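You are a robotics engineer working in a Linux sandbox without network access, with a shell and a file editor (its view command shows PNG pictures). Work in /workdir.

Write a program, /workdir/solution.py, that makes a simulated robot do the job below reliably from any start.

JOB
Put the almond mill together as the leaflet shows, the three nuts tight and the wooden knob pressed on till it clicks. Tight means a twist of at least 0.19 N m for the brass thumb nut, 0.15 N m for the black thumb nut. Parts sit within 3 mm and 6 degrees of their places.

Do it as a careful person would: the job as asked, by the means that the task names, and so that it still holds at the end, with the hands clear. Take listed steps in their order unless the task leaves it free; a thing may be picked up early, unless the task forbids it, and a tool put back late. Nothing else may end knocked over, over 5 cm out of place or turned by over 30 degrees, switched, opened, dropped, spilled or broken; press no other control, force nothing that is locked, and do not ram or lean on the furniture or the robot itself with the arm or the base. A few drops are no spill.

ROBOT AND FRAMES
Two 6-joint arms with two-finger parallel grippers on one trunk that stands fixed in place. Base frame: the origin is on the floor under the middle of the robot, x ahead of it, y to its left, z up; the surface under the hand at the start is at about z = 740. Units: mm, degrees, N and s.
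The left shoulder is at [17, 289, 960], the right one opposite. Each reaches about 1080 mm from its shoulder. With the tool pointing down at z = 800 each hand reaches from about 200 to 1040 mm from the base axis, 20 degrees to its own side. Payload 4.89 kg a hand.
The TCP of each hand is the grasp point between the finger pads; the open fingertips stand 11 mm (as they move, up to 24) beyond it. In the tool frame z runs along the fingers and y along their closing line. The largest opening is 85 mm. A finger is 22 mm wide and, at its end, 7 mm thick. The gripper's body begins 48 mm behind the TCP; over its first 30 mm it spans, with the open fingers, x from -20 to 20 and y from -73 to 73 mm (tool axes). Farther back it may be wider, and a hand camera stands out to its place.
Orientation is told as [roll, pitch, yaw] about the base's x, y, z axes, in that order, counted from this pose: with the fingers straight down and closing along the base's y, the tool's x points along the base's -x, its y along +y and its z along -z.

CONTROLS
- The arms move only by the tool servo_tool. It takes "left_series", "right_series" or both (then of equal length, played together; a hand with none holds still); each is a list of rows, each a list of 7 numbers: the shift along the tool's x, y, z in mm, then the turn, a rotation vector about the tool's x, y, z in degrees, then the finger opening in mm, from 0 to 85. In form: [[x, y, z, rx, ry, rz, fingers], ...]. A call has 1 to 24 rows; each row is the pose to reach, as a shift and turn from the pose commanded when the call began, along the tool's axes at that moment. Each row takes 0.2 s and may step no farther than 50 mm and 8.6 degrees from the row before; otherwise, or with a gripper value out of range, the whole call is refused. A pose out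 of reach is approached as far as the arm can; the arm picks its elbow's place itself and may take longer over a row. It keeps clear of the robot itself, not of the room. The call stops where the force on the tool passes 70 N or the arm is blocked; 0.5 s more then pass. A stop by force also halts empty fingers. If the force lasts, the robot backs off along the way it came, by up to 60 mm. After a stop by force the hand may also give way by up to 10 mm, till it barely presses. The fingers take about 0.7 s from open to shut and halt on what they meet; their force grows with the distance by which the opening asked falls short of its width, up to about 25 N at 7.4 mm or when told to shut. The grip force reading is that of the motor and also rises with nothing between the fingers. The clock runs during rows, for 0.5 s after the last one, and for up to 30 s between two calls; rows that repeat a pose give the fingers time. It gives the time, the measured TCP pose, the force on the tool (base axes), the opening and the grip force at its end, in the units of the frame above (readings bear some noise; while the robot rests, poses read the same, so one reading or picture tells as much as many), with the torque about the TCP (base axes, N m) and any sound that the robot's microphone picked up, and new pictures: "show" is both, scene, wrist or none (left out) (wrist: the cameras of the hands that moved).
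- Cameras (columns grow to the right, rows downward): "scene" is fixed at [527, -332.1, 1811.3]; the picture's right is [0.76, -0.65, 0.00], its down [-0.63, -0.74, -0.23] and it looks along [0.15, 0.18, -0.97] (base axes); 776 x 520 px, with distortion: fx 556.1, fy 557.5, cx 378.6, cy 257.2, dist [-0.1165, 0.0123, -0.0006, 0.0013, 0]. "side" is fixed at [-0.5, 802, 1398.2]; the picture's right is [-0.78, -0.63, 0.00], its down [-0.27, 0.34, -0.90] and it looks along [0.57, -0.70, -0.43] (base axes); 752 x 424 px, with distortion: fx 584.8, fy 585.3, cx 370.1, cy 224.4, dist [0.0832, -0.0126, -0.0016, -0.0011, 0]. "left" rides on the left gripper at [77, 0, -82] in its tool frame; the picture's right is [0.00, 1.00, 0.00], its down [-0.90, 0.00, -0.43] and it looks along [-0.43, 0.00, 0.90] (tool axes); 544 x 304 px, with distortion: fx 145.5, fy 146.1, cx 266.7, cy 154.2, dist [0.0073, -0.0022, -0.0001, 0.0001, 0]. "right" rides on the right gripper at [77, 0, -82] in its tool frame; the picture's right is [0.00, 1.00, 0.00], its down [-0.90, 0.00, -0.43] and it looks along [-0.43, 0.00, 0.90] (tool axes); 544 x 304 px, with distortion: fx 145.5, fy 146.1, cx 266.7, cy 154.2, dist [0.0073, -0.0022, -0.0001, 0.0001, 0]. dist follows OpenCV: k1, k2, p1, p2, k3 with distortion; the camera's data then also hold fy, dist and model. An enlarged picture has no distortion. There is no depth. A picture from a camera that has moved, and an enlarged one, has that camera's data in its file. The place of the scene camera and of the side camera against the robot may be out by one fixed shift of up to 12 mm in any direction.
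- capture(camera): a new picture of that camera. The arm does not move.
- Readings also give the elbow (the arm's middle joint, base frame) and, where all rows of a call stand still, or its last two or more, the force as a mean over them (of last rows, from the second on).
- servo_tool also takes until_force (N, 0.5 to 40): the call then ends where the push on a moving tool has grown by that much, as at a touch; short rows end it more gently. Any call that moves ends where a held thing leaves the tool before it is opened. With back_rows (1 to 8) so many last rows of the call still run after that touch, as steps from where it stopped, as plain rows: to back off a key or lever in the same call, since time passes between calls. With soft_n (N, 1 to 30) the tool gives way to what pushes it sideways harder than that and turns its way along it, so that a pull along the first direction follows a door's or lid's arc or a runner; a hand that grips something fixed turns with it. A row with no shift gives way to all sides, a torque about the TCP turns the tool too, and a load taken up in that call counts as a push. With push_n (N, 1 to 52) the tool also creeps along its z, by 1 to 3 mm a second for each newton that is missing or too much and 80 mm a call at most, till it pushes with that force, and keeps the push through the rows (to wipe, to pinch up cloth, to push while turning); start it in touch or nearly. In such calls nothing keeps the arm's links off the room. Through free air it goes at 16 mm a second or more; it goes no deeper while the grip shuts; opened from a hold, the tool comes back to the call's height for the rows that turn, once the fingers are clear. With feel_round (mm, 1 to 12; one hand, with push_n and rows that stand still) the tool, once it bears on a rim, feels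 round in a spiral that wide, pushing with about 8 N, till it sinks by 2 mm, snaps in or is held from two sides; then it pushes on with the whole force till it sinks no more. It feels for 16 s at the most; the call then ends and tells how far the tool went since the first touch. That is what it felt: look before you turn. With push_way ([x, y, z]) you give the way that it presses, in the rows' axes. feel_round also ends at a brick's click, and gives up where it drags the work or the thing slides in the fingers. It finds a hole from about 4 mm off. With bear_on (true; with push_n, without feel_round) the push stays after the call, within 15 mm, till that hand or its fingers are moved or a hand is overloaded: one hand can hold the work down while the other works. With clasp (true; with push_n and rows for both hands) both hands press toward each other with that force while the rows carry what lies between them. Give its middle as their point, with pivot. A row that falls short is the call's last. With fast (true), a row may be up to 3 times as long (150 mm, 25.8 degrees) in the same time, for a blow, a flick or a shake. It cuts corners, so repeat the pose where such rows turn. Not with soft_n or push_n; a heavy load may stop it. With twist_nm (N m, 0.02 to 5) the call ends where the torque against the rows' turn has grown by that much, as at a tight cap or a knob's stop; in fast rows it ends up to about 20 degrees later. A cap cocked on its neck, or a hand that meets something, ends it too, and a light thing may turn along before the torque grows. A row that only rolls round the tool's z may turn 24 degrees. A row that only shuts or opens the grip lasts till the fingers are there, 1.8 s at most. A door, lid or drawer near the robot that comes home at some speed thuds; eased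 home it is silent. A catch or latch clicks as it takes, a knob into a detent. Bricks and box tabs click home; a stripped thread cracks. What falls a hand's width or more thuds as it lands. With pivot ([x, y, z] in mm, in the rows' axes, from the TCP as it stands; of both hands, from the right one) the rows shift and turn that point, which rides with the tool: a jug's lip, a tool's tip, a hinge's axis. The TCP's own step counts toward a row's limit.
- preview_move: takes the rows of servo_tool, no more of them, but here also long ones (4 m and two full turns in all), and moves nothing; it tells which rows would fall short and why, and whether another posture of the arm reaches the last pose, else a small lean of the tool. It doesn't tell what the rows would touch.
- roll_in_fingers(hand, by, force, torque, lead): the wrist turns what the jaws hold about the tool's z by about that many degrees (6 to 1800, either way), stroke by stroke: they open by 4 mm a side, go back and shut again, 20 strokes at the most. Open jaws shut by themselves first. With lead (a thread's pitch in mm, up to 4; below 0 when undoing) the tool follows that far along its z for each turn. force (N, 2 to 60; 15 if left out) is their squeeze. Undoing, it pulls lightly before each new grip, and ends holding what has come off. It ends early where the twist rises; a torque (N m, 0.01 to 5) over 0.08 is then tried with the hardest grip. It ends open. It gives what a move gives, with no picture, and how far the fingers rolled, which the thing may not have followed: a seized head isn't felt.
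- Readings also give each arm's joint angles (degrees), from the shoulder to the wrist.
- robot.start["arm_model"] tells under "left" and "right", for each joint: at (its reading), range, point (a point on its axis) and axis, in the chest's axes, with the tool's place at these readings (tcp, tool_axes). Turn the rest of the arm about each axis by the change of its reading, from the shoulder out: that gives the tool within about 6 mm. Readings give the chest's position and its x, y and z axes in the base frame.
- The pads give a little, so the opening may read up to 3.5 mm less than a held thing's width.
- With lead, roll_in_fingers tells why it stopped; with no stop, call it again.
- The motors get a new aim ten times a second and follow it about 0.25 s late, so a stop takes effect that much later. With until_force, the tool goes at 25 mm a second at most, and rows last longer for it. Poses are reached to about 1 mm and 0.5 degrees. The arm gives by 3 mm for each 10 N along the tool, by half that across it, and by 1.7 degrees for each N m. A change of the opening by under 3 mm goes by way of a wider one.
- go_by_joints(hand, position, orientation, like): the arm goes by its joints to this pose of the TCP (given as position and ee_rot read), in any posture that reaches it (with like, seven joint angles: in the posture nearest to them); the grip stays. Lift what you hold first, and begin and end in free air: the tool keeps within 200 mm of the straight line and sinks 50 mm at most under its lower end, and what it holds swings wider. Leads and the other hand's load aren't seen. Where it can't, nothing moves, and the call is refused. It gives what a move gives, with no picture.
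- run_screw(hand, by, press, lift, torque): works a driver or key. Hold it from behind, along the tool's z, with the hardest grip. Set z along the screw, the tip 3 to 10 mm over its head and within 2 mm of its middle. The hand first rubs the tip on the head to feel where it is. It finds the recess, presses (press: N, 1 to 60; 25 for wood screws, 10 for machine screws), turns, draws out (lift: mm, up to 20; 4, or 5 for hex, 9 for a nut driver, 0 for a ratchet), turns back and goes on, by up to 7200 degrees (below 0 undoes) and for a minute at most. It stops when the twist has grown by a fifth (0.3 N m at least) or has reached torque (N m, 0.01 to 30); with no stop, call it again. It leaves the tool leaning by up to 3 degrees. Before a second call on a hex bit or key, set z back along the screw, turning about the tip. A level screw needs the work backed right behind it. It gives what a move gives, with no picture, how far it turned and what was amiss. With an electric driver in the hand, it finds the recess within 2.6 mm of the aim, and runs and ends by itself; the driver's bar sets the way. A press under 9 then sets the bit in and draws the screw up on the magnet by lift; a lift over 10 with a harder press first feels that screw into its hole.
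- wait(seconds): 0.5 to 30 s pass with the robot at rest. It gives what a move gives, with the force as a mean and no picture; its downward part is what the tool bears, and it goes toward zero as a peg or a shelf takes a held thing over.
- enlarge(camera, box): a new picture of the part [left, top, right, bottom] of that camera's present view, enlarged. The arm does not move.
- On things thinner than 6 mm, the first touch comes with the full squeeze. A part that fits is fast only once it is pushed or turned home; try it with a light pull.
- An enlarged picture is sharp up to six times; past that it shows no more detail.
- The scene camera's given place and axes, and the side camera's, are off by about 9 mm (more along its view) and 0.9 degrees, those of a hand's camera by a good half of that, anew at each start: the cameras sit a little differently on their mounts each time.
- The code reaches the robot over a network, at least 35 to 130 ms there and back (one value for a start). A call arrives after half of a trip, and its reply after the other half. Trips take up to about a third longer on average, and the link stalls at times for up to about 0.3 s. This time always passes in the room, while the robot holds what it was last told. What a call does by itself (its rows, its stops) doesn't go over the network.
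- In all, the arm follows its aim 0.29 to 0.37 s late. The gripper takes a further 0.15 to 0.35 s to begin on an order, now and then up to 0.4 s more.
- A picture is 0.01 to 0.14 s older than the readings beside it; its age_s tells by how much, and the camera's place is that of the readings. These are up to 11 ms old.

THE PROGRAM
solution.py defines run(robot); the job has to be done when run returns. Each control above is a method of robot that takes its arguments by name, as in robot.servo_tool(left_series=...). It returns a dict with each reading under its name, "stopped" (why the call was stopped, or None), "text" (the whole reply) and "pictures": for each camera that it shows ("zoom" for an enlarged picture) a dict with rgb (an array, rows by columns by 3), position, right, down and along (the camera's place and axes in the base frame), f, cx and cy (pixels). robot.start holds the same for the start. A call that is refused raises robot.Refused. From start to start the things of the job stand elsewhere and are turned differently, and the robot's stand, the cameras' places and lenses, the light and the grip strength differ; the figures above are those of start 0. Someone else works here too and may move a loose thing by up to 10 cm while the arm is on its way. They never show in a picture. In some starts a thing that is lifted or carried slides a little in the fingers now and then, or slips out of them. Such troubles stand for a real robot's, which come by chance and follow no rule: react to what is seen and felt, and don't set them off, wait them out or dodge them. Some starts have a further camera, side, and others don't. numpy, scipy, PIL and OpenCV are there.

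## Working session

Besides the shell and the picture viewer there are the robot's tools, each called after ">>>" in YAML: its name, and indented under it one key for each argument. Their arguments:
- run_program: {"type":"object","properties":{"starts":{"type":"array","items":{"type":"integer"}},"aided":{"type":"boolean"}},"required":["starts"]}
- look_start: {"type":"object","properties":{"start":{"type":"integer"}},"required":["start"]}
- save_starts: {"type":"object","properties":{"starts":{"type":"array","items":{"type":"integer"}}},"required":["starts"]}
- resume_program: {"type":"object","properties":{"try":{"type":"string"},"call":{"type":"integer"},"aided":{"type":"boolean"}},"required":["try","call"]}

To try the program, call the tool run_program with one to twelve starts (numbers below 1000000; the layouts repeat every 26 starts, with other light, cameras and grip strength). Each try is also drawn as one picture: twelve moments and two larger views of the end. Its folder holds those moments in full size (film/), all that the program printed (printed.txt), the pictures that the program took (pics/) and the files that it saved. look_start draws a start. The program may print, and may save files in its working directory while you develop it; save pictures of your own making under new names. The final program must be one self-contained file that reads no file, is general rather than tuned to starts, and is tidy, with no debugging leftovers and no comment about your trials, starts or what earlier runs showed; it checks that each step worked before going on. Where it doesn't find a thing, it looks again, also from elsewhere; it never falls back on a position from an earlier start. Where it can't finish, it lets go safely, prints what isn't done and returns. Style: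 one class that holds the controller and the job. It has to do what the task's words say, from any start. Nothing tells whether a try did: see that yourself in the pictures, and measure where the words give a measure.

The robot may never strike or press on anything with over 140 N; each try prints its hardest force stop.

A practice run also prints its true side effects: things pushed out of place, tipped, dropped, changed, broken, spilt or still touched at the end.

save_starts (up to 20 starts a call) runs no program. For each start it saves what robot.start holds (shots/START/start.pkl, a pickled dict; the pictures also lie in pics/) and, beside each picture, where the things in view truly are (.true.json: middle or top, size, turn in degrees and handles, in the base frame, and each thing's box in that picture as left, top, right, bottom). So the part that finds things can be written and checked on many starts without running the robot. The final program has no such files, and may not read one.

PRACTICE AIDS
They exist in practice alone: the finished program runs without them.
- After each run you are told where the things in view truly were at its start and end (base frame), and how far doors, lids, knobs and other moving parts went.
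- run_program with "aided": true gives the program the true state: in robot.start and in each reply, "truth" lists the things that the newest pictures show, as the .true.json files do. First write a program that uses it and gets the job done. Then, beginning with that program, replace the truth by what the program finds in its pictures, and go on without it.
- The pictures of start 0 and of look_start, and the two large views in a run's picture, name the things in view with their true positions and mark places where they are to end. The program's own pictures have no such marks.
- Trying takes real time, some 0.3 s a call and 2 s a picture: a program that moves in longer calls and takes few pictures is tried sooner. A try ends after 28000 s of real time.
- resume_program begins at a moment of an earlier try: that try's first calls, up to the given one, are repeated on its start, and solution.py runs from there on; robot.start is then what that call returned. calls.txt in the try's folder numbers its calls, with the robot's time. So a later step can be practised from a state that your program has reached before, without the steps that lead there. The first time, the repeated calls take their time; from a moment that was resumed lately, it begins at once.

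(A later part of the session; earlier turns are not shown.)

```bash
cd /workdir/dev; sed -n 276,336p src/g_job.py; echo ......; sed -n 620,749p src/g_job.py
```

```text
            self.settle(thing, seat @ spin(off[5]))
        else:
            self.check_seated(*self.lower_onto(kind, seat, entry, catches, turns))

    # ------------------------------------------------------------ the drawer

    def drawer_cost(self, drawer, ignore=()):
        """A place_cost for bringing the drawer down before its slot and sliding it half in."""
        def cost(hand, goal, grip):
            stroke = [goal @ shift(x, 0, z) @ grip for x, z in ((-91, 60), (-91, 30), (-91, 2), (-65, 2), (-36, 2))]
            if self.posture(hand, stroke).room.min() < 0:
                return np.inf
            load = Rec(kind=DRAWER, held=inv(grip))
            return (crowding(self.gaps(hand, stroke, release_opening(DRAWER.width), ignore=[drawer, *ignore]))
                    + crowding(self.gaps(hand, stroke, DRAWER.width, load, ignore=[drawer, self.body, *ignore]))
                    + 1.5 * (grip[0, 0] < 0))
        return cost

    def slide_mill(self, suits):
        """Slides the body away from what stands before its slot, to where suits(things to ignore) is finite."""
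        def way_cost(way):
            swept = np.vstack([footprint + k * way for k in np.linspace(0.2, 1, 5)])
            if self.room_at(swept, [body, *self.movable()]).min() < 5 or self.from_edge(swept).min() < 40:
                return np.inf
            self.move_body(shift(*way - 15 * unit(way)) @ start)
            least = suits(self.movable())
            self.move_body(start)
            return least + length(way) / 30

        def grip_cost(choice):
            hand, tool = choice
            stroke = [shift(*k * way + h * UP) @ tool for k in (0, 0.5, 1) for h in (0, 60, 130)]
            return (crowding(self.gaps(hand, stroke, FULL_OPENING, ignore=[body]))
                    + self.pick_cost(hand, body, inv(start) @ tool))

        body, start = self.body, self.body.pose
        footprint = apply(start, lattice(span(85, 17), span(60, 15), [3]))
        ways = [(start @ spin(a))[:3, 1] * d for a in (0, 30, -30) for d in range(40, 220, 20)]
        way = cheapest(ways, way_cost, "no place for the mill with room before its slot")
        self.track = [shift(*k * way) @ start for k in (0.5, 1)]
        for thing in self.movable():
            points = apply(thing.pose, thing.kind.form.skin)
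            if min(cdist(footprint + k * way, points).min() for k in (0.5, 1)) < 22:
                self.set_aside(thing)
        self.track = []
        socket = apply(start, [0, 0, BODY.floor + finger_tip(BODY.width)])
        tools = [pointing(socket, bearing(way) + a) for a in (90, -90, 65, -65, 115, -115)]
        hand, tool = cheapest(product(SIDES, tools), grip_cost, "no way to take hold of the mill body")
        self.park(self.other(hand))
        self.travel(hand, raised(tool, 130), self.open_for(body, inv(start) @ tool))
        self.find_mill(hand)
        self.close_on(hand, body, body.pose @ inv(start) @ tool, 130 * UP, BODY.width)
        self.touch(hand, shift(*way) @ self.tool(hand), 35)
        self.exits[hand] = [self.tool(hand)[:3, 3] + 130 * UP]
        self.let_go(hand, 130)
        self.move_body(pose([*body.pose[:2, 3], start[2, 3]], bearing(start[:3, 0])))
        self.find_body()

    def make_room_for(self, drawer):
        def cost(ignore):
            home, sliding = self.body.pose @ DRAWER_SEAT, self.drawer_cost(drawer, ignore)
......
            self.find_crank(hand, 30)
            turn = wrap(CRANK_BEARING - bearing(self.built(CRANK).seat[:3, 0]))
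            if abs(turn) < 3:
                return
            turn = np.clip(turn, -140, 140)
            self.reach_round(hand, nut)
            self.set_fingers(hand, nut.kind.width - 6)
            stuck = self.roll(hand, -turn, twist_nm=0.1)["stopped"]
            self.set_fingers(hand, nut.kind.width + 10)
            self.line(hand, raised(self.tool(hand), 70))
            if stuck:
                break
            self.set_crank(bearing(self.built(CRANK).seat[:3, 0]) + turn)
        raise Trouble("the crank does not turn to its place")

    def fit_knob(self):
        seat = self.built(CRANK).seat @ KNOB_ON_CRANK
        knob, self.heard = self.left_on_mill(KNOB, seat, 17), ""
        if knob is None:
            hand, seat = self.bring(KNOB, seat, 42)
            knob, at = self.load[hand], self.body.pose @ seat
            at[:3, 3] = (self.find_crank(hand, 20) @ KNOB_ON_CRANK)[:3, 3]
            self.line(hand, self.holding(hand, raised(at, 23)))
            at = self.feel_past(hand, at, 16.6)
            self.advance(hand, at, 6)
            for _ in range(7):
                if self.heard or self.probe(hand, -2 * UP) > 13:
                    break
            self.let_go(hand, 60)
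        self.settle(knob, self.built(CRANK).seat @ KNOB_ON_CRANK)
        if not self.heard:
            self.thumb_home(knob)
        hand = self.look_over(apply(knob.pose, KNOB.form.middle))
        self.find_crank(hand, 20)
        self.check_seated(hand, knob)

    def thumb_home(self, knob):
        """Presses on the knob's top with the shut fingers."""
        hand = self.look_over(apply(knob.pose, KNOB.form.middle))
        top = apply(knob.pose, [0, 0, KNOB.form.hi[2] + finger_tip(0)])
        tool = pointing(top, self.posture(hand, [pointing(top, 0)]).heading[0])
        self.travel(hand, raised(tool, 30), 0)
        self.touch(hand, raised(tool, -12), 22, 2)
        self.line(hand, raised(tool, 30))

    # ------------------------------------------------------------ the whole job

    def steps(self):
        """The leaflet's steps in their order."""
        def cone():
            self.stack(CONE, self.built(SPINDLE).seat @ shift(z=19.2), 124, [104, 18],
                       turns=[sign * angle for angle in range(5, 45, 5) for sign in (1, -1)])

        return [
            ("finding the parts", lambda: None),
            ("the drawer", self.fit_drawer),
            ("the lower bush", lambda: self.stack(BUSH, shift(z=47.5), 8, [7.3])),
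            ("the spindle", lambda: self.stack(SPINDLE, pose((0, 0, 49.5), ROOMY_BEARING), 15, [14])),
            ("the cone", cone),
            ("the ring", lambda: self.stack(RING, shift(z=55.5), 137, [5])),
            ("the hopper", lambda: self.stack(HOPPER, shift(z=77.5), 115, [7.5])),
            ("the bridge", lambda: self.stack(BRIDGE, shift(z=144), 49, [18])),
            ("the first brass nut", lambda: self.fit_brass_nut(POST)),
            ("the second brass nut", lambda: self.fit_brass_nut(-POST)),
            ("the upper bush", lambda: self.stack(BUSH, shift(z=144), 49, [28.3, 7.3])),
            ("the red collar", lambda: self.stack(COLLAR, shift(z=161), 32, [11.3])),
            ("the crank", self.fit_crank),
            ("the black nut", self.fit_black_nut),
            ("turning the crank", self.turn_crank),
            ("the knob", self.fit_knob),
            ("turning the crank back", self.turn_crank),
        ]

    def back_out(self, hand):
        """Takes a hand out of the work the way it came. It lets go of what is part of the mill or sticks there."""
        thing = self.load[hand]
        if thing and thing.seat is not None:
            self.let_go(hand, 0)
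        elif not thing and self.width(hand) > self.opening[hand] + 1:
            self.set_fingers(hand, min(self.width(hand) + 8, FULL_OPENING))
        while self.exits[hand]:
            goal = shift(*self.exits[hand].pop(0) - self.tool(hand)[:3, 3]) @ self.tool(hand)
            if length((goal - self.tool(hand))[:3, 3]) > 3 and self.touch(hand, goal, 10, 20) and self.load[hand]:
                self.let_go(hand, 60)
                self.exits[hand] = []

    def withdraw(self):
        """Backs both hands out of the work, sets down what they hold and parks them."""
        for hand in sorted(SIDES, key=lambda h: -self.tool(h)[2, 3]):
            self.back_out(hand)
        for hand in sorted(SIDES, key=lambda h: bool(self.load[h])):
            if self.load[hand]:
                self.put_back(hand)
            self.park(hand)

    def leave(self):
        """Ends with empty hands, clear of the work."""
        for _ in range(3):
            try:
                return self.withdraw()
            except (Trouble, self.robot.Refused) as trouble:
                print(f"While leaving: {trouble}")
                for hand in SIDES:
                    if self.load[hand]:
                        self.touch(hand, raised(self.tool(hand), self.table_height() - self.tool(hand)[2, 3]), 3)
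                        self.let_go(hand, 60)

    def run(self):
        steps = self.steps()
        troubles, unsure = [0] * len(steps), self.body is None
        while self.stage < len(steps) and max(troubles) < ATTEMPTS:
            stage = self.stage
            try:
                if unsure:
                    self.withdraw()
                    self.survey()
                unsure = False
                steps[stage][1]()
                self.say("done", steps[stage][0], self.n, round(self.readings["clock"]))  # DEV
                self.stage, self.placing = stage + 1, []
            except (Trouble, self.robot.Refused) as trouble:
                print(f"Trouble with {steps[stage][0]}: {trouble}")
                self.say("  at", self.n, self.where())  # DEV
                troubles[stage] += 1
                unsure = True
            if self.stop_here():  # DEV
                return  # DEV
        self.leave()
        undone = [name for name, _ in steps[self.stage:]]
        print("Not done: " + ", ".join(undone) if undone else "The mill is put together.")
```

```bash
cd /workdir/dev; sed -n 1,300p src/e_ctrl.py
```

```text
# ---------------------------------------------------------------- the job

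ROW_SHIFT, ROW_TURN, ROW_ROLL, ROWS_A_CALL = 45.0, 8.0, 23.5, 20
TABLE_HEIGHT = 740.0
MOST_TILT = 61.0
UP = np.array([0.0, 0.0, 1.0])
PITCH, STROKE = 1.0, 320.0
BRASS_TORQUE, BLACK_TORQUE = 0.19, 0.15
TILE = 0.357
KNURL_BLUR = 2.6
LOOKOUTS = [(600, -220), (600, 130), (880, -420), (850, 220)]
ATTEMPTS = 5


class Trouble(Exception):
    """A step did not go as it should."""


def make_thing(kind, at, margin=3.0):
    """Something in the room. `seat` is its pose on the mill body and `stage` the step that put it there,
    `held` its pose in a hand, and `sighted` its pose by the scene camera. It is `rough` until it is looked at
    closely, and `cramped` if only a makeshift grip can get it away from where it lies."""
    return Rec(kind=kind, pose=at, margin=margin, seat=None, stage=None, held=None, gripped=None, sighted=None,
               rough=True, cramped=False)


def among(thing, things):
    return any(thing is t for t in things)


def fixture(solids, at, margin):
    return make_thing(Rec(name="fixture", form=shape(solids, grain=500)), at, margin)


def slimness(solid):
    """The further margin without which a thin pin could pass unseen between the points that cover a hand."""
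    return max(0.0, 5.7 - max(solid.hi[:2] - solid.lo[:2]) / 2)


def skew_of(kind, grip):
    """By how much the pads turn a long part as they shut on it in this grip."""
    return 0.0 if kind.grip_x is None else wrap(bearing(grip[:3, 1]) - 90, 180)


def way_up(tool):
    """The step that raises the tool by 1 mm without shifting it along its closing line."""
    way = UP - tool[2, 1] * tool[:3, 1]
    return way / way[2]


def release_opening(width):
    return min(FULL_OPENING, width + 6.5)


def unlike(kind, a, b):
    """By how many degrees two poses of a part differ, a round part's turn about its axis aside."""
    return length(untwist(inv(a) @ b)[3:5 if kind.turns is None else 6])


def surer(fit, others, lead, least):
    """The fit, unless one of the others has the least support and explains lead times as many edges of the picture."""
    def explained(f):
        return (f.support - 0.3) * f.count

    best = max(others, key=explained)
    return best if best.support > least and explained(best) > max(15, lead * explained(fit)) else fit


def crowding(gaps):
    """What it costs to come this near to things; infinite where they would be touched."""
    return np.inf if gaps.min() < 0 else np.sum(np.clip(1 - gaps / 12, 0, 1) ** 2)


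def cheapest(choices, cost, complaint):
    least, choice = min(((cost(c), c) for c in choices), key=lambda pair: pair[0], default=(np.inf, None))
    if least == np.inf:
        raise Trouble(complaint)
    return choice


class MillJob:
    """Controls both arms and does the leaflet's steps."""

    def __init__(self, robot):
        self.robot = robot
        self.readings = dict(robot.start)
        self.lens = {name: Rec(f=p["f"], centre=np.array([p["cx"], p["cy"]]), size=np.array(p["rgb"].shape[1::-1]))
                     for name, p in robot.start["pictures"].items()}
        self.base = {hand: np.add(robot.start["chest position"], robot.start["arm_model"][hand]["point"][0])
                     for hand in SIDES}
        self.opening = dict.fromkeys(SIDES, FULL_OPENING)
        self.mount = dict.fromkeys(SIDES, CAMERA_MOUNT)
        self.load = dict.fromkeys(SIDES)
        self.free_force = dict.fromkeys(SIDES)
        self.exits = {hand: [] for hand in SIDES}
        self.calibrated = []
        self.heard = ""
        self.table = fixture([box(-500, 2500, -2000, 2000, -500, 0)], shift(z=TABLE_HEIGHT), 0.3)
        self.front_edge = None
        self.room, self.strangers, self.foreign, self.things = [], [], [], []
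        self.scene_errors, self.misses, self.hints = [], [], []
        self.body = None
        self.stage = 0
        self.placing, self.track = [], []

    # ------------------------------------------------------------ readings and plain moves

    def call(self, control, **arguments):
        reply = getattr(self.robot, control)(**arguments)
        self.readings.update(reply)
        self.heard += reply["text"].partition("heard")[2].partition("\n")[0]
        for hand, thing in self.load.items():
            if thing:
                thing.pose = self.tool(hand) @ thing.held
        return reply

    def tool(self, hand):
        roll, pitch, yaw = self.readings[hand + "_ee_rot"]
        return pose(self.readings[hand + "_position"], yaw, pitch, roll) @ DOWN

    def width(self, hand):
        return self.readings[hand + "_width"]

    def force(self, hand):
        return np.array(self.readings[hand + "_contact_force"], float)

    def table_height(self):
        return self.table.pose[2, 3]

    def posture(self, hand, tools):
        return arm_posture(SIDES[hand], self.base[hand], np.array(tools))

    def play(self, hand, poses, **options):
        """Moves the tool through the poses, a row each, and returns the last reply."""
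        for first in range(0, len(poses), ROWS_A_CALL):
            part_way = poses[first:first + ROWS_A_CALL]
            rows = [[*untwist(inv(self.tool(hand)) @ p).tolist(), self.opening[hand]] for p in part_way]
            reply = self.call("servo_tool", **{hand + "_series": rows}, **options)
            self.check_load(hand)
            if reply["stopped"] or options:
                break
            if length(untwist(inv(self.tool(hand)) @ part_way[-1])) > 12:
                raise Trouble(f"the {hand} arm fell short")
        if reply["stopped"] and not options:
            raise Trouble(f"the {hand} arm was stopped: {reply['stopped']}")
        return reply

    def check_load(self, hand):
        thing = self.load[hand]
        if thing and self.width(hand) < 0.45 * thing.gripped:
            self.load[hand] = thing.held = None
            self.things = [t for t in self.things if t is not thing or t.seat is not None]
            self.exits[hand] = self.exits[hand] or [self.tool(hand)[:3, 3] + 40 * UP]
            raise Trouble(f"the {thing.kind.name} left the fingers")

    def between(self, hand, corners, step=ROW_SHIFT):
        """Poses along straight lines through the corners, spinning the way that the last joint allows."""
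        arm = self.posture(hand, corners)
        states = []
        for corner, about in zip(corners, arm.heading + arm.roll):
            z = corner[:3, 2]
            lean = unit(np.cross([0, 0, -1], z)) * np.degrees(np.arccos(np.clip(-z[2], -1, 1)))
            turn = bearing((inv(twist([0, 0, 0, *lean])) @ corner @ DOWN)[:3, 0])
            states.append(np.r_[corner[:3, 3], lean, about + wrap(turn - about)])
        poses = []
        for a, b in zip(states, states[1:]):
            d = b - a
            n = int(max(length(d[:3]) / step, (length(d[3:6]) + abs(d[6])) / ROW_TURN)) + 1
            poses += [twist(s) @ spin(s[6]) @ DOWN for s in a + np.arange(1, n + 1)[:, None] / n * d]
        return poses

    def line(self, hand, goal, step=ROW_SHIFT, **options):
        return self.play(hand, self.between(hand, [self.tool(hand), goal], step), **options)

    def touch(self, hand, goal, force=5.0, step=10.0):
        """Goes straight toward the goal and tells whether something was met on the way."""
        return bool(self.line(hand, goal, step, until_force=force)["stopped"])

    def roll(self, hand, angle, feed=0.0, step=ROW_ROLL, **options):
        """Turns the tool about its own axis, moving it along that by feed mm."""
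        n = int(abs(angle) / step) + 1
        rows = [[0, 0, float(feed * k / n), 0, 0, float(angle * k / n), self.opening[hand]] for k in range(1, n + 1)]
        return self.call("servo_tool", **{hand + "_series": rows}, **options)

    def set_fingers(self, hand, opening):
        self.opening[hand] = float(opening)
        self.call("servo_tool", **{hand + "_series": [[0, 0, 0, 0, 0, 0, float(opening)]]})

    # ------------------------------------------------------------ keeping clear

    def gaps(self, hand, tools, opening, load=None, ignore=(), beside=None, care=1.0):
        """The room left to each solid nearby and to the joints' ends, over all these tool poses.

        `beside` is the other hand's pose. Left out, that hand counts as parked unless it holds something.
        """
        tools = np.array(tools)
        arm = self.posture(hand, tools)
        if arm.room.min() < 0:
            return arm.room
        own = gripper(round(opening)).skin
        if load:
            own = np.vstack([own, apply(load.held, load.kind.form.skin)])
        points = np.vstack([apply(tools, own).reshape(-1, 3), arm.balls.reshape(-1, 3)])
        radii = np.r_[np.zeros(len(tools) * len(own)), np.tile(arm.radii, len(tools))]
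        other = self.other(hand)
        if beside is None:
            beside = self.tool(other) if self.load[other] else self.rest(other)
        other_arm = self.posture(other, [beside])
        found = [*arm.room, np.min(cdist(points[-radii.nonzero()[0].size:], other_arm.balls[0])
                                   - radii[radii > 0, None] - other_arm.radii) - 10]
        other_hand = make_thing(Rec(form=gripper(round(self.width(other)))), beside, 1.0)
        lo, hi = (points - radii[:, None]).min(0), (points + radii[:, None]).max(0)
        for thing in [self.table, other_hand, *self.room, *self.strangers, *self.things]:
            form = thing.kind.form
            middle = apply(thing.pose, form.middle)
            reach = form.radius + thing.margin + 20
            if thing is load or among(thing, ignore) or length(np.clip(middle, lo, hi) - middle) > reach:
                continue
            near = cdist(middle[None], points)[0] - radii < reach
            if near.any():
                local = apply(inv(thing.pose), points[near])
                hollow = np.max([-gap(hole, local) for hole in form.holes[:1]], axis=0, initial=-np.inf)
                found += [np.min(np.maximum(gap(solid, local), hollow) - radii[near]) - care * thing.margin - slimness(solid)
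                          for solid in form.solids]
        return np.array(found)

    @staticmethod
    def other(hand):
        return "left" if hand == "right" else "right"

    def travel(self, hand, goal, opening=None):
        """Goes to the goal by the lowest and shortest of some ways that keeps clear of everything."""
        start, load = self.tool(hand), self.load[hand]
        openings = {self.width(hand), self.width(hand) if opening is None else opening}

        def room(poses):
            return min(self.gaps(hand, poses, w, load, beside=self.tool(self.other(hand))).min() for w in openings)

        def on_the_way(share, height, pull):
            corner = (start if share < 0.5 else goal).copy()
            corner[:3, 3] += (share - round(share)) * (goal - start)[:3, 3]
            corner[2, 3] = height
            corner[:2, 3] += np.multiply(pull, [np.clip((corner[0, 3] - 400) / 300, pull[0] > 0, 1), SIDES[hand]])
            return corner

        top = max(start[2, 3], goal[2, 3])
        ways = [[start, goal]]
        detours = product([(50, 90), (-100, 130), (0, 200)], (0, 90, 200), [0])
        for pull, rise, inset in [*sorted(product([(0, 0), (-160, 0)], (0, 40, 90, 160, 240), (0.25, 0)),
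                                          key=lambda way: way[1]), *detours]:
            ways.append([start, on_the_way(inset, top + rise, pull), on_the_way(1 - inset, top + rise, pull), goal])
        ways += [[start, raised(start, rise), self.rest(hand), raised(goal, rise), goal] for rise in (150, 60, 0)]
        at_ends = min(room([start]), room([goal]))
        best = None, min(0.0, at_ends - 0.5)
        for way in ways:
            left = room(self.between(hand, way, 18.0))
            if left > best[1]:
                best = way, left
            if left > min(14.0, at_ends - 1):
                break
        if best[0] is None:
            raise Trouble(f"no clear way for the {hand} arm")
        if opening is not None:
            self.opening[hand] = float(opening)
        self.exits[hand] = []
        self.play(hand, self.between(hand, best[0]))
        self.exits[hand] = [self.tool(hand)[:3, 3]]

    @staticmethod
    def rest(hand):
        return pointing((270, 290 * SIDES[hand], 1060), 0)

    def park(self, hand):
        """Moves an empty hand out of the way."""
        if not self.load[hand] and length((self.tool(hand) - self.rest(hand))[:3, 3]) > 20:
            self.travel(hand, self.rest(hand))

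    # ------------------------------------------------------------ close looks

    def look(self, hand, points, margin, finest=np.inf):
        """An enlarged view from the hand's camera of these points and margin mm round them, in finest pixels a mm at most."""
        lens, camera = self.lens[hand], self.tool(hand) @ self.mount[hand]
        seen = apply(inv(camera), points)
        pixels, distance = project(lens, seen), max(seen[:, 2].mean(), 30)
        lo, hi = pixels.min(0), pixels.max(0)
        share = np.clip(np.max((hi - lo + 2 * margin * lens.f / distance) / lens.size), 1 / 6, 1)
        half = share * lens.size / 2
        middle = np.clip((lo + hi) / 2, half, lens.size - half)
        picture = self.call("enlarge", camera=hand, box=[*(middle - half).tolist(), *(middle + half).tolist()])["pictures"]["zoom"]
        view = make_view(shrunk(picture, min(1.0, finest * distance / picture["f"])), camera)
        view.covers = [(gripper(round(self.width(h))), self.tool(h), 1.5) for h in SIDES]
        return view

    def look_at(self, hand, thing, margin, finest=np.inf):
        return self.look(hand, apply(thing.pose, thing.kind.form.skin), margin, finest)

    def edges(self, view, thing, at):
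        covers = [(t.kind.form, t.pose, 0.6) for t in self.things if t is not thing]
        return edges_seen(view, thing.kind, at, covers)
```

```bash
cd /workdir/dev; sed -n 300,575p src/e_ctrl.py
```

```text
    def fit_on_level(self, view, thing, reach, turn, at=None):
        """Where the thing is in the view, within reach mm and turn degrees of where it was thought to be."""
        at = thing.pose if at is None else at
        turn_step, step = np.degrees(1.0 / thing.kind.form.radius), max(1.0, reach / 16)
        turns = [turned(thing.kind, at, angle) for angle in span(turn, turn_step * step)]
        at = search(view, self.edges(view, thing, at), turns, level_shifts(reach, step), step)[0]
        turns = [turned(thing.kind, at, angle) for angle in span(min(turn, 4 * turn_step), 0.6 * turn_step)]
        return match(view, self.edges(view, thing, at), turns, level_shifts(3, 0.6), 0.6, on_plane, [2, 2, 0.15, 3])

    def mill_edges(self, view):
        """The edges of the mill as far as it is built, in the body's frame."""
        each = [(t.seat, self.edges(view, t, t.pose)) for t in self.mill()]
        return Rec(points=np.vstack([apply(seat, e.points) for seat, e in each]),
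                   tangents=np.vstack([e.tangents @ seat[:3, :3].T for seat, e in each]))

    def find_mill(self, hand):
        """Looks at the mill, as far as it is in sight, and follows it if it has shifted a little."""
        view = self.look(hand, np.vstack([apply(t.pose, t.kind.form.skin) for t in self.mill()]), 0)
        edges = self.mill_edges(view)
        if len(edges.points) < 80:
            return
        fit = refine(view, edges, partial(on_plane, self.body.pose), [0.2, 0.2, 0, 0.1])
        turns = [self.body.pose @ spin(angle) for angle in span(4, 0.7)]
        wider = match(view, edges, turns, level_shifts(8, 0.8), 0.8, on_plane, [1, 1, 0, 1])
        fit = wider if wider.support > fit.support + 0.06 else fit
        if fit.support < 0.4:
            raise Trouble("the mill is not where it was")
        self.move_body(fit.pose)

    def move_body(self, at):
        for thing in self.mill():
            thing.pose = at @ thing.seat

    def views_round_body(self, hand):
        target = apply(self.body.pose, [0, 0, 60])
        heading = self.posture(hand, [pointing(target, 0)]).heading[0]
        for turn, least_tilt in ((-110, 0), (-30, 35), (35, 0), (110, 25)):
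            for tilt, height in product(range(least_tilt, 50, 10), (175, 215)):
                spot = pointing(target, heading, tilt) @ spin(turn) @ shift(-35, 0, -height)
                if self.gaps(hand, [spot], FULL_OPENING).min() > 10:
                    self.travel(hand, spot, FULL_OPENING)
                    yield self.tool(hand), self.look_at(hand, self.body, 18)
                    break

    def calibrate(self, hand):
        """Finds how the hand's camera sits on its mount, and the body's pose, from views all round the body."""
        def misses(x):
            at = nudged(self.body.pose, [*x[6:9], 0, 0, x[9]]) @ middle
            each = [untwist(inv(at) @ tool @ CAMERA_MOUNT @ twist(x[:6]) @ s @ middle) / [0.2, 0.2, 0.4, 0.2, 0.2, 0.1]
                    for tool, s in seen]
            return np.concatenate([*each, x[:6] / [5, 5, 8, 0.6, 0.6, 0.6], [(at[2, 3] - 60 - TABLE_HEIGHT) / 0.3]])

        views, middle = list(self.views_round_body(hand)), shift(z=60)
        for rough in (True, False, False):
            seen = []
            for tool, view in views:
                view.camera, at = tool @ self.mount[hand], self.body.pose
                if rough:
                    at = self.fit_on_level(view, self.body, 20, 3).pose
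                    shifts = lattice(span(7.5, 1.5), span(7.5, 1.5), span(12, 1.5))
                    at = search(view, self.edges(view, self.body, at), [at], shifts, 1.5)[0]
                fit = refine(view, self.edges(view, self.body, at), partial(in_space, at), [5, 5, 8, 1, 1, 1], (6, 4, 2.5, 2, 2))
                if fit.support > 0.5:
                    seen.append((tool, inv(view.camera) @ fit.pose))
            if len(seen) < 3:
                raise Trouble(f"the {hand} camera does not see the body well")
            found = least_squares(misses, np.zeros(10), loss="soft_l1", f_scale=2)
            self.mount[hand] = CAMERA_MOUNT @ twist(found.x[:6])
            self.move_body(nudged(self.body.pose, [*found.x[6:9], 0, 0, found.x[9]]))
        if np.sqrt(np.mean(found.fun ** 2)) > 3:
            raise Trouble(f"the {hand} camera's views of the body disagree")
        self.table.pose[2, 3] = self.body.pose[2, 3]
        self.calibrated.append(hand)

    # ------------------------------------------------------------ taking hold

    def grips(self, thing):
        """The ways to hold a thing as it lies, each as the tool's pose in the thing's frame."""
        kind, tip, long = thing.kind, finger_tip(thing.kind.width), thing.kind.grip_x is not None
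        places, arounds = [(kind.grip_x or 0, 0)], range(0, 360, 180 if long else 15)
        if thing.cramped and long:
            places += [(kind.form.middle[0] + k * (kind.form.hi - kind.form.lo)[0], 0) for k in span(0.15, 0.075)]
            arounds = lattice(arounds, span(30 * (kind.width < 40), 15)).sum(1)
        if thing.cramped and kind is DRAWER:
            places += [(x, -13) for x, _ in places]
        if thing.cramped and kind is SPINDLE:
            places += [(0, lower) for lower in (13, 26, 39, 52)]
        shifts = lattice(span(10, 1), [0], np.arange(-24, 16, 0.5))
        corners = shifts[:, None] + [[-11, 0, tip], [11, 0, tip]]
        found = []
        for (x, lower), around, tilt in product(places, arounds, range(-165, 181, 15)):
            band = np.array([[x, 0, z - lower] for z in np.linspace(*kind.band, 9)])
            grip = pointing(band.mean(0), around, tilt) @ shift(z=-tip)
            tool = thing.pose @ grip
            rides_up = long and around % 180 and abs(tilt) % 150 == 15
            if tool[2, 2] > -np.cos(np.radians(MOST_TILT)) or abs(tool[2, 1]) > 0.14 + 0.5 * thing.cramped or rides_up:
                continue
            on_pad = apply(inv(grip), band) - shifts[:, None]
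            inset = np.minimum(11 - abs(on_pad[..., 0]), np.minimum(tip - on_pad[..., 2], on_pad[..., 2] - tip + 37))
            cover = np.clip(inset + 0.5, 0, 3.5).mean(1) / 3.5 - 0.004 * length(shifts)
            cover[apply(tool, corners)[..., 2].min(1) < lowest(kind, thing.pose) + 1.3] = 0
            if abs(tilt) <= 90:
                cover[apply(grip, corners)[..., 2].min(1) < kind.floor - lower] = 0
            if cover.max() > 0.15:
                makeshift = thing.cramped * (abs(x - kind.form.middle[0]) / 30 + abs(skew_of(kind, grip)) / 10
                                             + 4 * abs(tool[2, 1]) + abs(lower) / 30)
                found.append(Rec(at=grip @ shift(*shifts[cover.argmax()]),
                                 cost=np.degrees(np.arccos(min(-tool[2, 2], 1))) / 18 + 1 - cover.max() + makeshift))
        return sorted(found, key=lambda g: g.cost)

    def hover_height(self, thing, tool):
        """How far to raise the tool from its grip for the fingers to be well above the thing."""
        top = apply(thing.pose, thing.kind.form.skin)[:, 2].max()
        return top + 30 - apply(tool, gripper(round(thing.kind.width)).skin)[:, 2].min()

    @staticmethod
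    def open_for(thing, grip):
        """The opening with which the fingers come down round the thing."""
        return min(FULL_OPENING, thing.kind.width + (5 if thing.cramped else 12) + 0.9 * abs(skew_of(thing.kind, grip)))

    def pick_cost(self, hand, thing, grip, ignore=()):
        tool = thing.pose @ grip
        if self.posture(hand, [tool]).room.min() < 0:
            return np.inf
        stroke = [shift(*h * way_up(tool)) @ tool for h in np.linspace(0, self.hover_height(thing, tool), 3)]
        return crowding(self.gaps(hand, stroke, self.open_for(thing, grip), ignore=ignore, care=0.4 if thing.cramped else 1))

    def picking(self, thing, ignore=()):
        """The cost of some way to take the thing, infinite if there is none."""
        costs = (self.pick_cost(hand, thing, grip.at, ignore) for grip, hand in product(self.grips(thing), SIDES))
        return next((cost for cost in costs if cost < np.inf), np.inf)

    def plan(self, thing, goals, place_cost, hands=SIDES):
        """The best hand, grip and goal among those with which the thing can be both taken and placed."""
        best, known = Rec(cost=np.inf), {}
        for grip, hand in product(self.grips(thing), hands):
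            if grip.cost + 2.5 > best.cost:
                break
            rolls = self.posture(hand, [self.tool(hand), thing.pose @ grip.at, *(g @ grip.at for g in goals)]).roll
            taking = grip.cost + self.pick_cost(hand, thing, grip.at) + abs(rolls[1] - rolls[0]) / 300
            taking += length(thing.pose[:2, 3] - self.tool(hand)[:2, 3]) / 1500
            for goal, roll in zip(goals, rolls[2:]) if taking < best.cost else ():
                key = hand, *np.rint((goal @ grip.at)[:3] * [20, 20, 20, 0.5]).ravel()
                if key not in known:
                    known[key] = place_cost(hand, goal, grip.at)
                cost = taking + known[key] + abs(roll - rolls[1]) / 300
                if cost < best.cost:
                    best = Rec(cost=cost, hand=hand, grip=grip.at, goal=goal)
        return best if best.cost < np.inf else None

    def lowering_cost(self, thing, lift, upright=False):
        """A place_cost for bringing the thing straight down from lift mm above its goal."""
        def cost(hand, goal, grip):
            tool = goal @ grip
            if tool[2, 2] > -np.cos(np.radians(3 if upright else MOST_TILT)):
                return np.inf
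            if self.posture(hand, [tool]).room.min() < 0:
                return np.inf
            stroke = [raised(tool, h) for h in np.linspace(0, lift, int(lift / 30) + 2)]
            return crowding(self.gaps(hand, stroke, release_opening(thing.kind.width), ignore=[thing]))
        return cost

    def take(self, thing, plan):
        """Looks at the thing from just above, grips it and lifts it. False if it lies otherwise than planned for."""
        hand, kind = plan.hand, thing.kind
        self.park(self.other(hand))
        planned = thing.pose @ plan.grip
        back = self.hover_height(thing, planned) * way_up(planned)
        self.travel(hand, shift(*back) @ planned, self.open_for(thing, plan.grip))
        self.find_loose(hand, thing)
        moved = abs(untwist(inv(planned) @ thing.pose @ plan.grip)).max()
        if moved > 9 or self.pick_cost(hand, thing, plan.grip) == np.inf:
            return False
        tool, pivot = thing.pose @ plan.grip, shift(apply(plan.grip, [0, 0, finger_tip(kind.width)])[0])
        thing.pose = thing.pose @ pivot @ spin(skew_of(kind, plan.grip)) @ inv(pivot)
        self.close_on(hand, thing, tool, back, kind.width)
        self.line(hand, raised(self.tool(hand), 35), 15)
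        self.exits[hand] = []
        self.check_hold(hand)
        return True

    def close_on(self, hand, thing, tool, back, width):
        """Comes up to the tool pose from back, and shuts the fingers on the thing where it is this wide."""
        opening = self.opening[hand]
        self.line(hand, shift(*back - 25 * unit(back)) @ tool)
        met = self.touch(hand, tool, 8)
        if not met:
            self.set_fingers(hand, 0)
        if met or not -4.5 < self.width(hand) - width < 2.5:
            self.set_fingers(hand, opening)
            self.line(hand, shift(*back) @ tool)
            raise Trouble(f"the fingers did not get hold of the {thing.kind.name}")
        off = untwist(inv(self.tool(hand)) @ tool) * [1, 0, 1, 0, 1, 0]
        thing.held, thing.gripped, self.load[hand] = twist(off) @ inv(tool) @ thing.pose, width, thing

    def find_loose(self, hand, thing):
        """Looks closely at where a loose part lies, and which way round."""
        kind, reach = thing.kind, 17 if thing.rough else 12
        view = self.look_at(hand, thing, reach + 2, KNURL_BLUR)
        fit = self.fit_on_level(view, thing, reach, 0 if looks_round(kind, thing.pose) else 8)
        if fit.support < (0.92 if thing.rough else 0.65):
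            guesses = self.guess_rests(view, thing, max(reach, 0.4 * kind.form.radius))
            others = [self.fit_on_level(view, thing, 2, 0 if looks_round(kind, at) else 8, at) for at in guesses]
            fit = surer(fit, others, 1.08, 0.55)
            if leans(kind, fit.pose):
                fit = surer(fit, self.fit_leaning(view, thing, [fit.pose, *guesses]), 1.0, 0.5)
            elif fit.support < 0.65:
                fit = surer(fit, self.fit_leaning(view, thing, [fit.pose, *guesses]), 1.4, 0.68)
        if fit.support < 0.5:
            if thing.sighted is not None:
                self.misses.append((kind, thing.sighted[:3, 3]))
            raise Trouble(f"the {kind.name} is not where it was")
        self.confirm(thing, fit.pose)

    def guess_rests(self, view, thing, reach):
        """The likeliest poses for each way in which the part could lie near where it was thought to be."""
        kind, guesses = thing.kind, []
        spot = [*apply(thing.pose, kind.form.middle)[:2], lowest(kind, thing.pose)]
        for rest in kind.rests + kind.leanings * leans(kind, thing.pose):
            turns = span(0 if looks_round(kind, rest) else 5, np.degrees(1.5 / kind.form.radius))
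            each = [search(view, self.edges(view, thing, at), [turned(kind, at, a) for a in turns], level_shifts(reach, 1.2), 1.2)
                    for at in (lying(kind, rest, spot, yaw) for yaw in headings(kind, rest, 15))]
            guesses += sorted(each, key=lambda guess: -guess[1])[:3]
        return [at for at, _ in sorted(guesses, key=lambda guess: -guess[1])[:12]]

    def fit_leaning(self, view, thing, guesses):
        """Fits of a part that leans on something, found by tipping the guesses further and further."""
        def tipped(at, angle, axis):
            at = turned(kind, at, angle, axis)
            ray = apply(at, kind.form.middle) - view.camera[:3, 3]
            at = shift(*ray * (ground - lowest(kind, at)) / ray[2]) @ at
            return search(view, self.edges(view, thing, at), [at], level_shifts(4 + kind.form.radius / 12, 1.2), 1.2)

        kind, ground = thing.kind, lowest(thing.kind, thing.pose)
        beam = [tipped(at, 0, UP) for at in guesses]
        for angle in (14, 14, 14, 7, 7, 3.5, 2):
            tried = beam + [tipped(at, a, axis) for at, _ in beam for a in (angle, -angle) for axis in np.eye(3)]
            beam = []
            for at, score in sorted(tried, key=lambda guess: -guess[1]):
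                if len(beam) < 5 and all(unlike(kind, at, other) > angle / 2 for other, _ in beam):
                    beam.append((at, score))
        return [refine(view, self.edges(view, thing, at), partial(nudged, at), [2, 2, 1.5, 3, 3, 3], (4, 3, 2.5, 2, 2))
                for at, _ in beam]

    def check_hold(self, hand):
        """Looks at how the load sits between the pads, and follows it if it has slid."""
        def in_pads(at, x):
            return tool @ twist([*x[:3], x[5], x[3], 0]) @ inv(tool) @ at @ spin(x[4])

        def slid(turns, sigma):
            tipped = [in_pads(thing.pose, [0, 0, 0, *t]) for t in turns]
            shifts = lattice(span(7, 0.7), [0], span(9, 0.7)) @ tool[:3, :3].T
            return match(view, edges, tipped, shifts, 0.7, in_pads, [1.5, 0.2, 1.5, 3, skew, sigma])

        thing = self.load[hand]
        view, tool, long = self.look_at(hand, thing, 10, KNURL_BLUR), self.tool(hand), thing.kind.grip_x is not None
        edges, skew = self.edges(view, thing, thing.pose), 3 if thing.kind.turns == 90 else 1 if long else 0.2
        fit = refine(view, edges, partial(in_pads, thing.pose), [1, 0.1, 0.3, 0.7, skew, 0.1])
        wider = slid(lattice(span(14, 2), span(1.5 * long, 1.5), [0]), 0.2)
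        if max(fit.support, wider.support) < 0.6:
            askew = slid(lattice(span(10, 2.5), [0], span(8, 2)), 2)
            wider = askew if askew.support > wider.support + 0.15 else wider
        self.log("  hold", thing.kind.name, untwist(inv(tool) @ fit.pose @ inv(thing.held)), round(fit.support, 2), untwist(inv(tool) @ wider.pose @ inv(thing.held)), round(wider.support, 2), self.true_hold(hand))  # DEV
        if wider.support > fit.support + (0.06 if long else 0.13):
            if length(untwist(inv(tool) @ wider.pose @ inv(thing.held))) > 3: self.say("  slid", thing.kind.name, self.n, untwist(inv(tool) @ wider.pose @ inv(thing.held)), round(fit.support, 2), round(wider.support, 2))  # DEV
            fit = wider
        thing.pose, thing.held = fit.pose, inv(tool) @ fit.pose

    def let_go(self, hand, lift):
        thing, self.load[hand] = self.load[hand], None
        thing.held = None
        self.set_fingers(hand, release_opening(thing.gripped))
        if lift:
            self.line(hand, raised(self.tool(hand), lift), 30)
```

```bash
cd /workdir/dev; cat src/f_find.py; cat t12.py ld.py
```

```text
    # ------------------------------------------------------------ finding things

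    def chart_bench(self, camera):
        """A map of the bench from the scene camera or a hand's, with the robot's arms struck out."""
        size, views = self.lens[camera].size, []
        eye = self.tool(camera) @ self.mount[camera] if camera in SIDES else None
        for corner in lattice(*(np.linspace(0, side * (1 - TILE), 3) for side in size)):
            reply = self.call("enlarge", camera=camera, box=[*corner.tolist(), *(corner + TILE * size).tolist()])
            views.append(make_view(reply["pictures"]["zoom"], eye))
        chart = make_map(views, self.table_height())
        mark_wood(chart)
        self.strike_arms(chart, 6)
        return chart

    def strike_arms(self, chart, rim):
        for hand in SIDES:
            strike_out(chart, gripper(round(self.width(hand))), self.tool(hand), rim)
            arm = self.posture(hand, [self.tool(hand)])
            for ball, radius in zip(arm.balls[0], arm.radii):
                if ball[2] + 2 * radius < chart.camera[2, 3]:
                    strike_out(chart, Rec(solids=[cylinder(radius, -radius, radius)]), shift(*ball), rim)

    def missing(self):
        """The kinds of the kit whose place is not known."""
        kinds = list(KIT)
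        for thing in self.things:
            kinds.pop([kind is thing.kind for kind in kinds].index(True))
        return kinds

    def on_bench(self, kind):
        return [t for t in self.things if t.kind is kind and t.seat is None]

    def mill(self):
        return [t for t in self.things if t.seat is not None]

    def corrected(self, form, at):
        """A pose by the scene camera, less that camera's error, which changes evenly over the bench."""
        if not self.scene_errors:
            return at
        places, errors = np.array(self.scene_errors).transpose(1, 0, 2)
        terms = np.c_[np.ones(len(places)), (places - apply(at, form.middle))[:, :2] / 125]
        fit = np.vstack([errors[0], np.zeros((2, 3))])
        for _ in range(6):
            weighed = terms.T / (1 + (length(errors - terms @ fit) / 3) ** 2)
            fit = np.linalg.solve(weighed @ terms + np.diag([0, 1, 1]), weighed @ errors)
        return shift(*-fit[0]) @ at

    def sight(self, thing):
        """Takes the thing's pose as one that the scene camera gave."""
        thing.sighted, thing.pose = thing.pose, self.corrected(thing.kind.form, thing.pose)
        return thing

    def confirm(self, thing, at):
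        """Takes a thing's pose from a close look, and learns from it how far off the scene camera is there."""
        if thing.sighted is not None:
            seen, true = (apply(p, thing.kind.form.middle) for p in (thing.sighted, at))
            self.scene_errors.append((seen, (seen - true) * [1, 1, 0]))
        thing.pose, thing.sighted, thing.rough = at, None, False
        for other in [*self.room, *self.strangers, *self.things]:
            if other.sighted is not None:
                other.pose = self.corrected(other.kind.form, other.sighted)

    def survey(self):
        """Finds the room, the mill and every loose part with the scene camera."""
        for hand in SIDES:
            self.park(hand)
        chart = self.chart_bench("scene")
        if not self.room:
            walls = [fixture([box(0, 500, -2000, 2000, 0, 1500)], wall_pose(chart, heading), 12) for heading in (0, -90)]
            self.room = [self.sight(thing) for thing in [make_thing(LEAFLET, find_leaflet(chart), 10), *walls]]
            self.front_edge = wall_pose(chart, 180)
        for thing in [self.room[0], *self.foreign]:
            strike_out(chart, thing.kind.form, thing.sighted, 8)
        self.things = [t for t in self.mill() if t is self.body or t.stage < self.stage]
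        carried = [(t.kind.form, t.seat) for t in self.things if t is not self.body]
        found = find_parts(chart, self.missing() + [BODY] * bool(self.body), carried + self.placing, self.misses)
        self.things += [self.sight(make_thing(s.kind, s.pose)) for s in found if s.kind is not BODY]
        sighted = next((s.pose for s in found if s.kind is BODY), None)
        covers = [(form, sighted @ seat) for form, seat in carried if sighted is not None]
        self.hints = [make_thing(s.kind, s.pose) for s in self.found_on_tops(chart, found, covers)]
        if sighted is None and self.body:
            for thing in self.mill():
                strike_out(chart, thing.kind.form, thing.pose, 45)
        self.strike_arms(chart, 45)
        self.strangers = self.foreign + [self.sight(fixture([solid], at, 3)) for solid, at in strangers(chart)]
        if len(found) == len(KIT) and not self.foreign:
            self.foreign = [t for t in self.strangers if t.kind.form.hi[2] < 100]
        self.say("survey", [k.name for k in self.missing()], [(t.pose[:2, 3].round(), t.kind.form.hi.round()) for t in self.strangers if t.pose[1, 3] < 330])  # DEV
        self.locate_mill(sighted)

    def found_on_tops(self, chart, known, covers):
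        """Sightings of missing parts that lie on the body or the block or lean on it, the surest first."""
        wanted, found = [kind for kind in self.missing() if not among(kind, (BODY, BLOCK))], []
        for (base, top), thing in product(TOPS, known):
            if thing.kind is base and wanted:
                piece = top_of(chart, base, top, thing.pose, covers + [(t.kind.form, t.pose) for t in known if t is not thing])
                found += find_parts(piece, wanted, (), self.misses, LEAST_WORTH / 3)
        return sorted(found, key=lambda s: -s.worth)

    def locate_mill(self, sighted):
        """Finds the body exactly, unless the scene camera shows it where it is known to be."""
        if self.body is None:
            self.body = self.search_for(BODY)[0] if sighted is None else make_thing(BODY, sighted)
            self.body.seat, self.body.margin = shift(), 0.7
            self.things = [self.body, *(t for t in self.things if t is not self.body)]
        elif sighted is not None:
            off = untwist(inv(self.body.pose) @ self.corrected(BODY.form, sighted))
            if length(off[:2]) < 4 and abs(wrap(off[5], 180)) < 2.5 and len(self.calibrated) == len(SIDES):
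                return
        if sighted is not None:
            self.move_body(self.corrected(BODY.form, sighted))
        self.find_body()
        for hand in SIDES:
            if hand not in self.calibrated:
                self.calibrate(hand)
                self.park(hand)
        if sighted is not None:
            self.body.sighted = sighted
            self.confirm(self.body, self.body.pose)

    def vantage(self, target, heights):
        """A hand, and a pose clear of everything, from which its camera looks down on the target from one of the heights."""
        def cost(choice):
            hand, tool = choice
            return (crowding(self.gaps(hand, [tool], FULL_OPENING) - 25) + length((tool - self.tool(hand))[:3, 3]) / 200
                    + length((tool @ CAMERA_MOUNT)[:2, 3] - target[:2]) / 50 + tool[2, 3] / 50)

        places = lattice(target[0] - np.array([0, 60, 120, 200, 300]), [target[1], 0.75 * target[1]],
                         self.table_height() + np.array(heights))
        choices = [(hand, pointing(place, yaw)) for hand, place, yaw in product(SIDES, places, (0, 180))]
        return cheapest(choices, cost, "no place to look from")

    def find_body(self):
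        """Looks from well above at where the body stands, and which way round."""
        body, rough = self.body, self.body.pose
        hand, tool = self.vantage(rough[:3, 3], [320])
        self.park(self.other(hand))
        self.travel(hand, tool, FULL_OPENING)
        view = self.look_at(hand, body, 50)
        fits = []
        for at in (rough, rough @ spin(180)):
            self.move_body(at)
            fits.append(self.fit_on_level(view, body, 45, 4))
        fit = fits[int(fits[1].support > fits[0].support + 0.04)]
        self.move_body(fit.pose)
        if fit.support < 0.4:
            raise Trouble("the mill body is not where it was")
        if not self.scene_errors:
            body.sighted = rough
            self.confirm(body, fit.pose)
        if self.calibrated:
            self.travel(hand, raised(tool, -40))
            self.find_mill(hand)
        self.park(hand)

    def inspect(self, thing):
        """Goes to look at a loose part from above. False if no hand can get there."""
        points = apply(thing.pose, thing.kind.form.skin)
        try:
            hand, tool = self.vantage(points.mean(0), points[:, 2].max() - self.table_height() + np.array([90, 140, 200]))
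        except Trouble:
            return False
        self.park(self.other(hand))
        self.travel(hand, tool, FULL_OPENING)
        self.find_loose(hand, thing)
        return True

    def look_over(self, point):
        """Brings an empty hand to where its camera sees this point of the mill closely, and returns the hand."""
        def cost(choice):
            hand, turn, tool = choice
            return (crowding(self.gaps(hand, [tool], 40) - 10) + abs(turn) / 90 + length(tool[:3, 3] - point) / 40
                    + length((tool - self.tool(hand))[:3, 3]) / 400)

        front = bearing(self.body.pose[:3, 1])
        choices = [(hand, turn, pointing(point, front + turn, tilt) @ shift(z=-distance)) for hand in SIDES
                   for turn in (0, 40, -40, 180) for tilt in (0, 20) for distance in (65, 100, 150)]
        hand, _, tool = cheapest(choices, cost, "no place to look at the mill from")
        self.park(self.other(hand))
        self.travel(hand, tool, 40)
        self.find_mill(hand)
        return hand

    def support_needed(self, view, kind, at):
        """The support that a part at this pose needs: well over that of the mill's edges which it would hide."""
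        edges = self.mill_edges(view)
        behind = hidden(view, apply(self.body.pose, edges.points), [(kind.form, at, -1.0)])
        edges = Rec(points=edges.points[behind], tangents=edges.tangents[behind])
        bare = refine(view, edges, partial(on_plane, self.body.pose), [0.4, 0.4, 0.1, 0.1])
        return max(bare.support + 0.25, 0.4 if bare.count > 25 else 0.55)

    def fit_on_way(self, view, thing, seat, reach, back):
        """The fit of a part on its seat or, where that is clearly better, up to reach mm before it."""
        def best(depths, play):
            shifts = np.vstack([level_shifts(1.4, 0.7) + d * way for d in span(play, 0.7)])
            poses = [shift(*depth * way) @ self.body.pose @ seat @ spin(turn) for depth, turn in product(depths, turns)]
            return max((match(view, self.edges(view, thing, at), [at], shifts, 0.7, in_space, [1, 1, 0.5, 3, 3, 4])
                        for at in poses), key=lambda fit: fit.support)

        way, turns = self.body.pose[:3, :3] @ back, range(0, 90, 15 if thing.kind.turns == 90 else 90)
        seated, short = best([0], 0), best(np.arange(5, reach + 5, 10), 5)
        return short if short.support > seated.support + 0.06 else seated

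    def left_on_mill(self, kind, seat, reach, back=UP):
        """A part that was lost sight of and has come to rest on its seat or up to reach mm before it, or None."""
        self.placing = [(kind.form, seat)]
        if not among(kind, self.missing()):
            return None
        thing = make_thing(kind, self.body.pose @ seat, 1.0)
        stretch = np.vstack([apply(shift(*d * back) @ seat, kind.form.skin) for d in (0, reach)])
        hand = self.look_over(apply(self.body.pose, (stretch.min(0) + stretch.max(0)) / 2))
        view = self.look(hand, apply(self.body.pose, stretch), 8, 1.3 * KNURL_BLUR)
        fit = self.fit_on_way(view, thing, seat, reach, back)
        self.say("  left on mill", kind.name, untwist(inv(thing.pose) @ fit.pose), round(fit.support, 2), fit.count, self.support_needed(view, kind, fit.pose))  # DEV
        if fit.support < self.support_needed(view, kind, fit.pose):
            return None
        thing.pose = fit.pose
        self.things.append(thing)
        return thing

    def search_for(self, kind):
        """Looks over the bench with the hands' cameras, from place after place, until a part of this kind shows."""
        self.things += [self.sight(t) for t in self.hints if t.kind is kind][:1]
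        self.hints = []
        for place in LOOKOUTS:
            if self.on_bench(kind):
                break
            hand, tool = self.vantage(np.array(place), [360])
            self.park(self.other(hand))
            self.travel(hand, tool, FULL_OPENING)
            chart = self.chart_bench(hand)
            for thing in [self.room[0], *self.things]:
                strike_out(chart, thing.kind.form, thing.pose, 8)
            for thing in self.foreign:
                strike_out(chart, thing.kind.form, thing.pose, 15)
            for sighting in chain(find_parts(chart, self.missing()), self.found_on_tops(chart, list(self.things), [])):
                self.things.append(make_thing(sighting.kind, sighting.pose))
                middle = apply(sighting.pose, sighting.kind.form.middle)
                self.strangers = [t for t in self.strangers if gap(t.kind.form.solids[0], apply(inv(t.pose), middle)) > 10]
        if not self.on_bench(kind):
            self.foreign = []
            raise Trouble(f"no {kind.name} is in sight")
        return self.on_bench(kind)

exec(open('/workdir/dev/ld.py').read())
s=load('031_start94',240);DBG.job=None
s=load('031_start94',242)
d=s.first(SPINDLE);print(d.pose[:3,3],d.pose[:3,2],d.rough,d.cramped)
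seat=pose((0,0,49.5),ROOMY_BEARING);goals=[s.body.pose@seat@spin(a) for a in range(0,360,90)]
pc=s.lowering_cost(d,40)
for g in s.grips(d):
    T=d.pose@g.at
    print(round(g.cost,2),T[:3,2],T[:3,0],[round(s.pick_cost(h,d,g.at),1) for h in SIDES],[[round(pc(h,a,g.at),1) for a in goals] for h in SIDES],round(np.degrees(np.arccos(-g.at[2,2]))))
"load a checkpoint offline: s=load(try,call)"
import os,sys
exec(open('/workdir/solution.py').read())
def load(t,c):
    s=Dev.__new__(Dev);s.foreign=[];s.hints=[];s.__dict__.update(Up(open(f'/workdir/runs/{t}/ck/{c}.pkl','rb')).load());s.logf=sys.stdout;[t.__dict__.setdefault('rough',t.sighted is not None) for t in s.things];return s
def picture(t,c):
    calls=[int(l.split()[0]) for l in open(f'/workdir/runs/{t}/calls.txt') if 'enlarge' in l and l.split()[0].isdigit()]
    fs=sorted(glob.glob(f'/workdir/runs/{t}/pics/*_zoom.png'),key=lambda f:int(os.path.basename(f).split('_')[0]))
    f=fs[calls.index(c)-len(calls)];p=json.load(open(f[:-4]+'.json'));p['rgb']=cv2.imread(f)[...,::-1];return p
def replay(t,c):
    "state just after enlarge call c; its look() returns that picture"
    s=load(t,c-1);p=picture(t,c);s.n=c
    s.call=lambda *a,**k:dict(pictures={'zoom':p});s.hand=min(SIDES,key=lambda h:length((s.tool(h)@s.mount[h])[:3,3]-p['position']))
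    s.view=s.look(s.hand,np.zeros((1,3)),0);s.p=p;return s
def tpose(s,kind,near=None):
    c=[truth_pose(t) for t in load(s.t,s.n).readings['truth'] if t['name']==kind.name];return c
```

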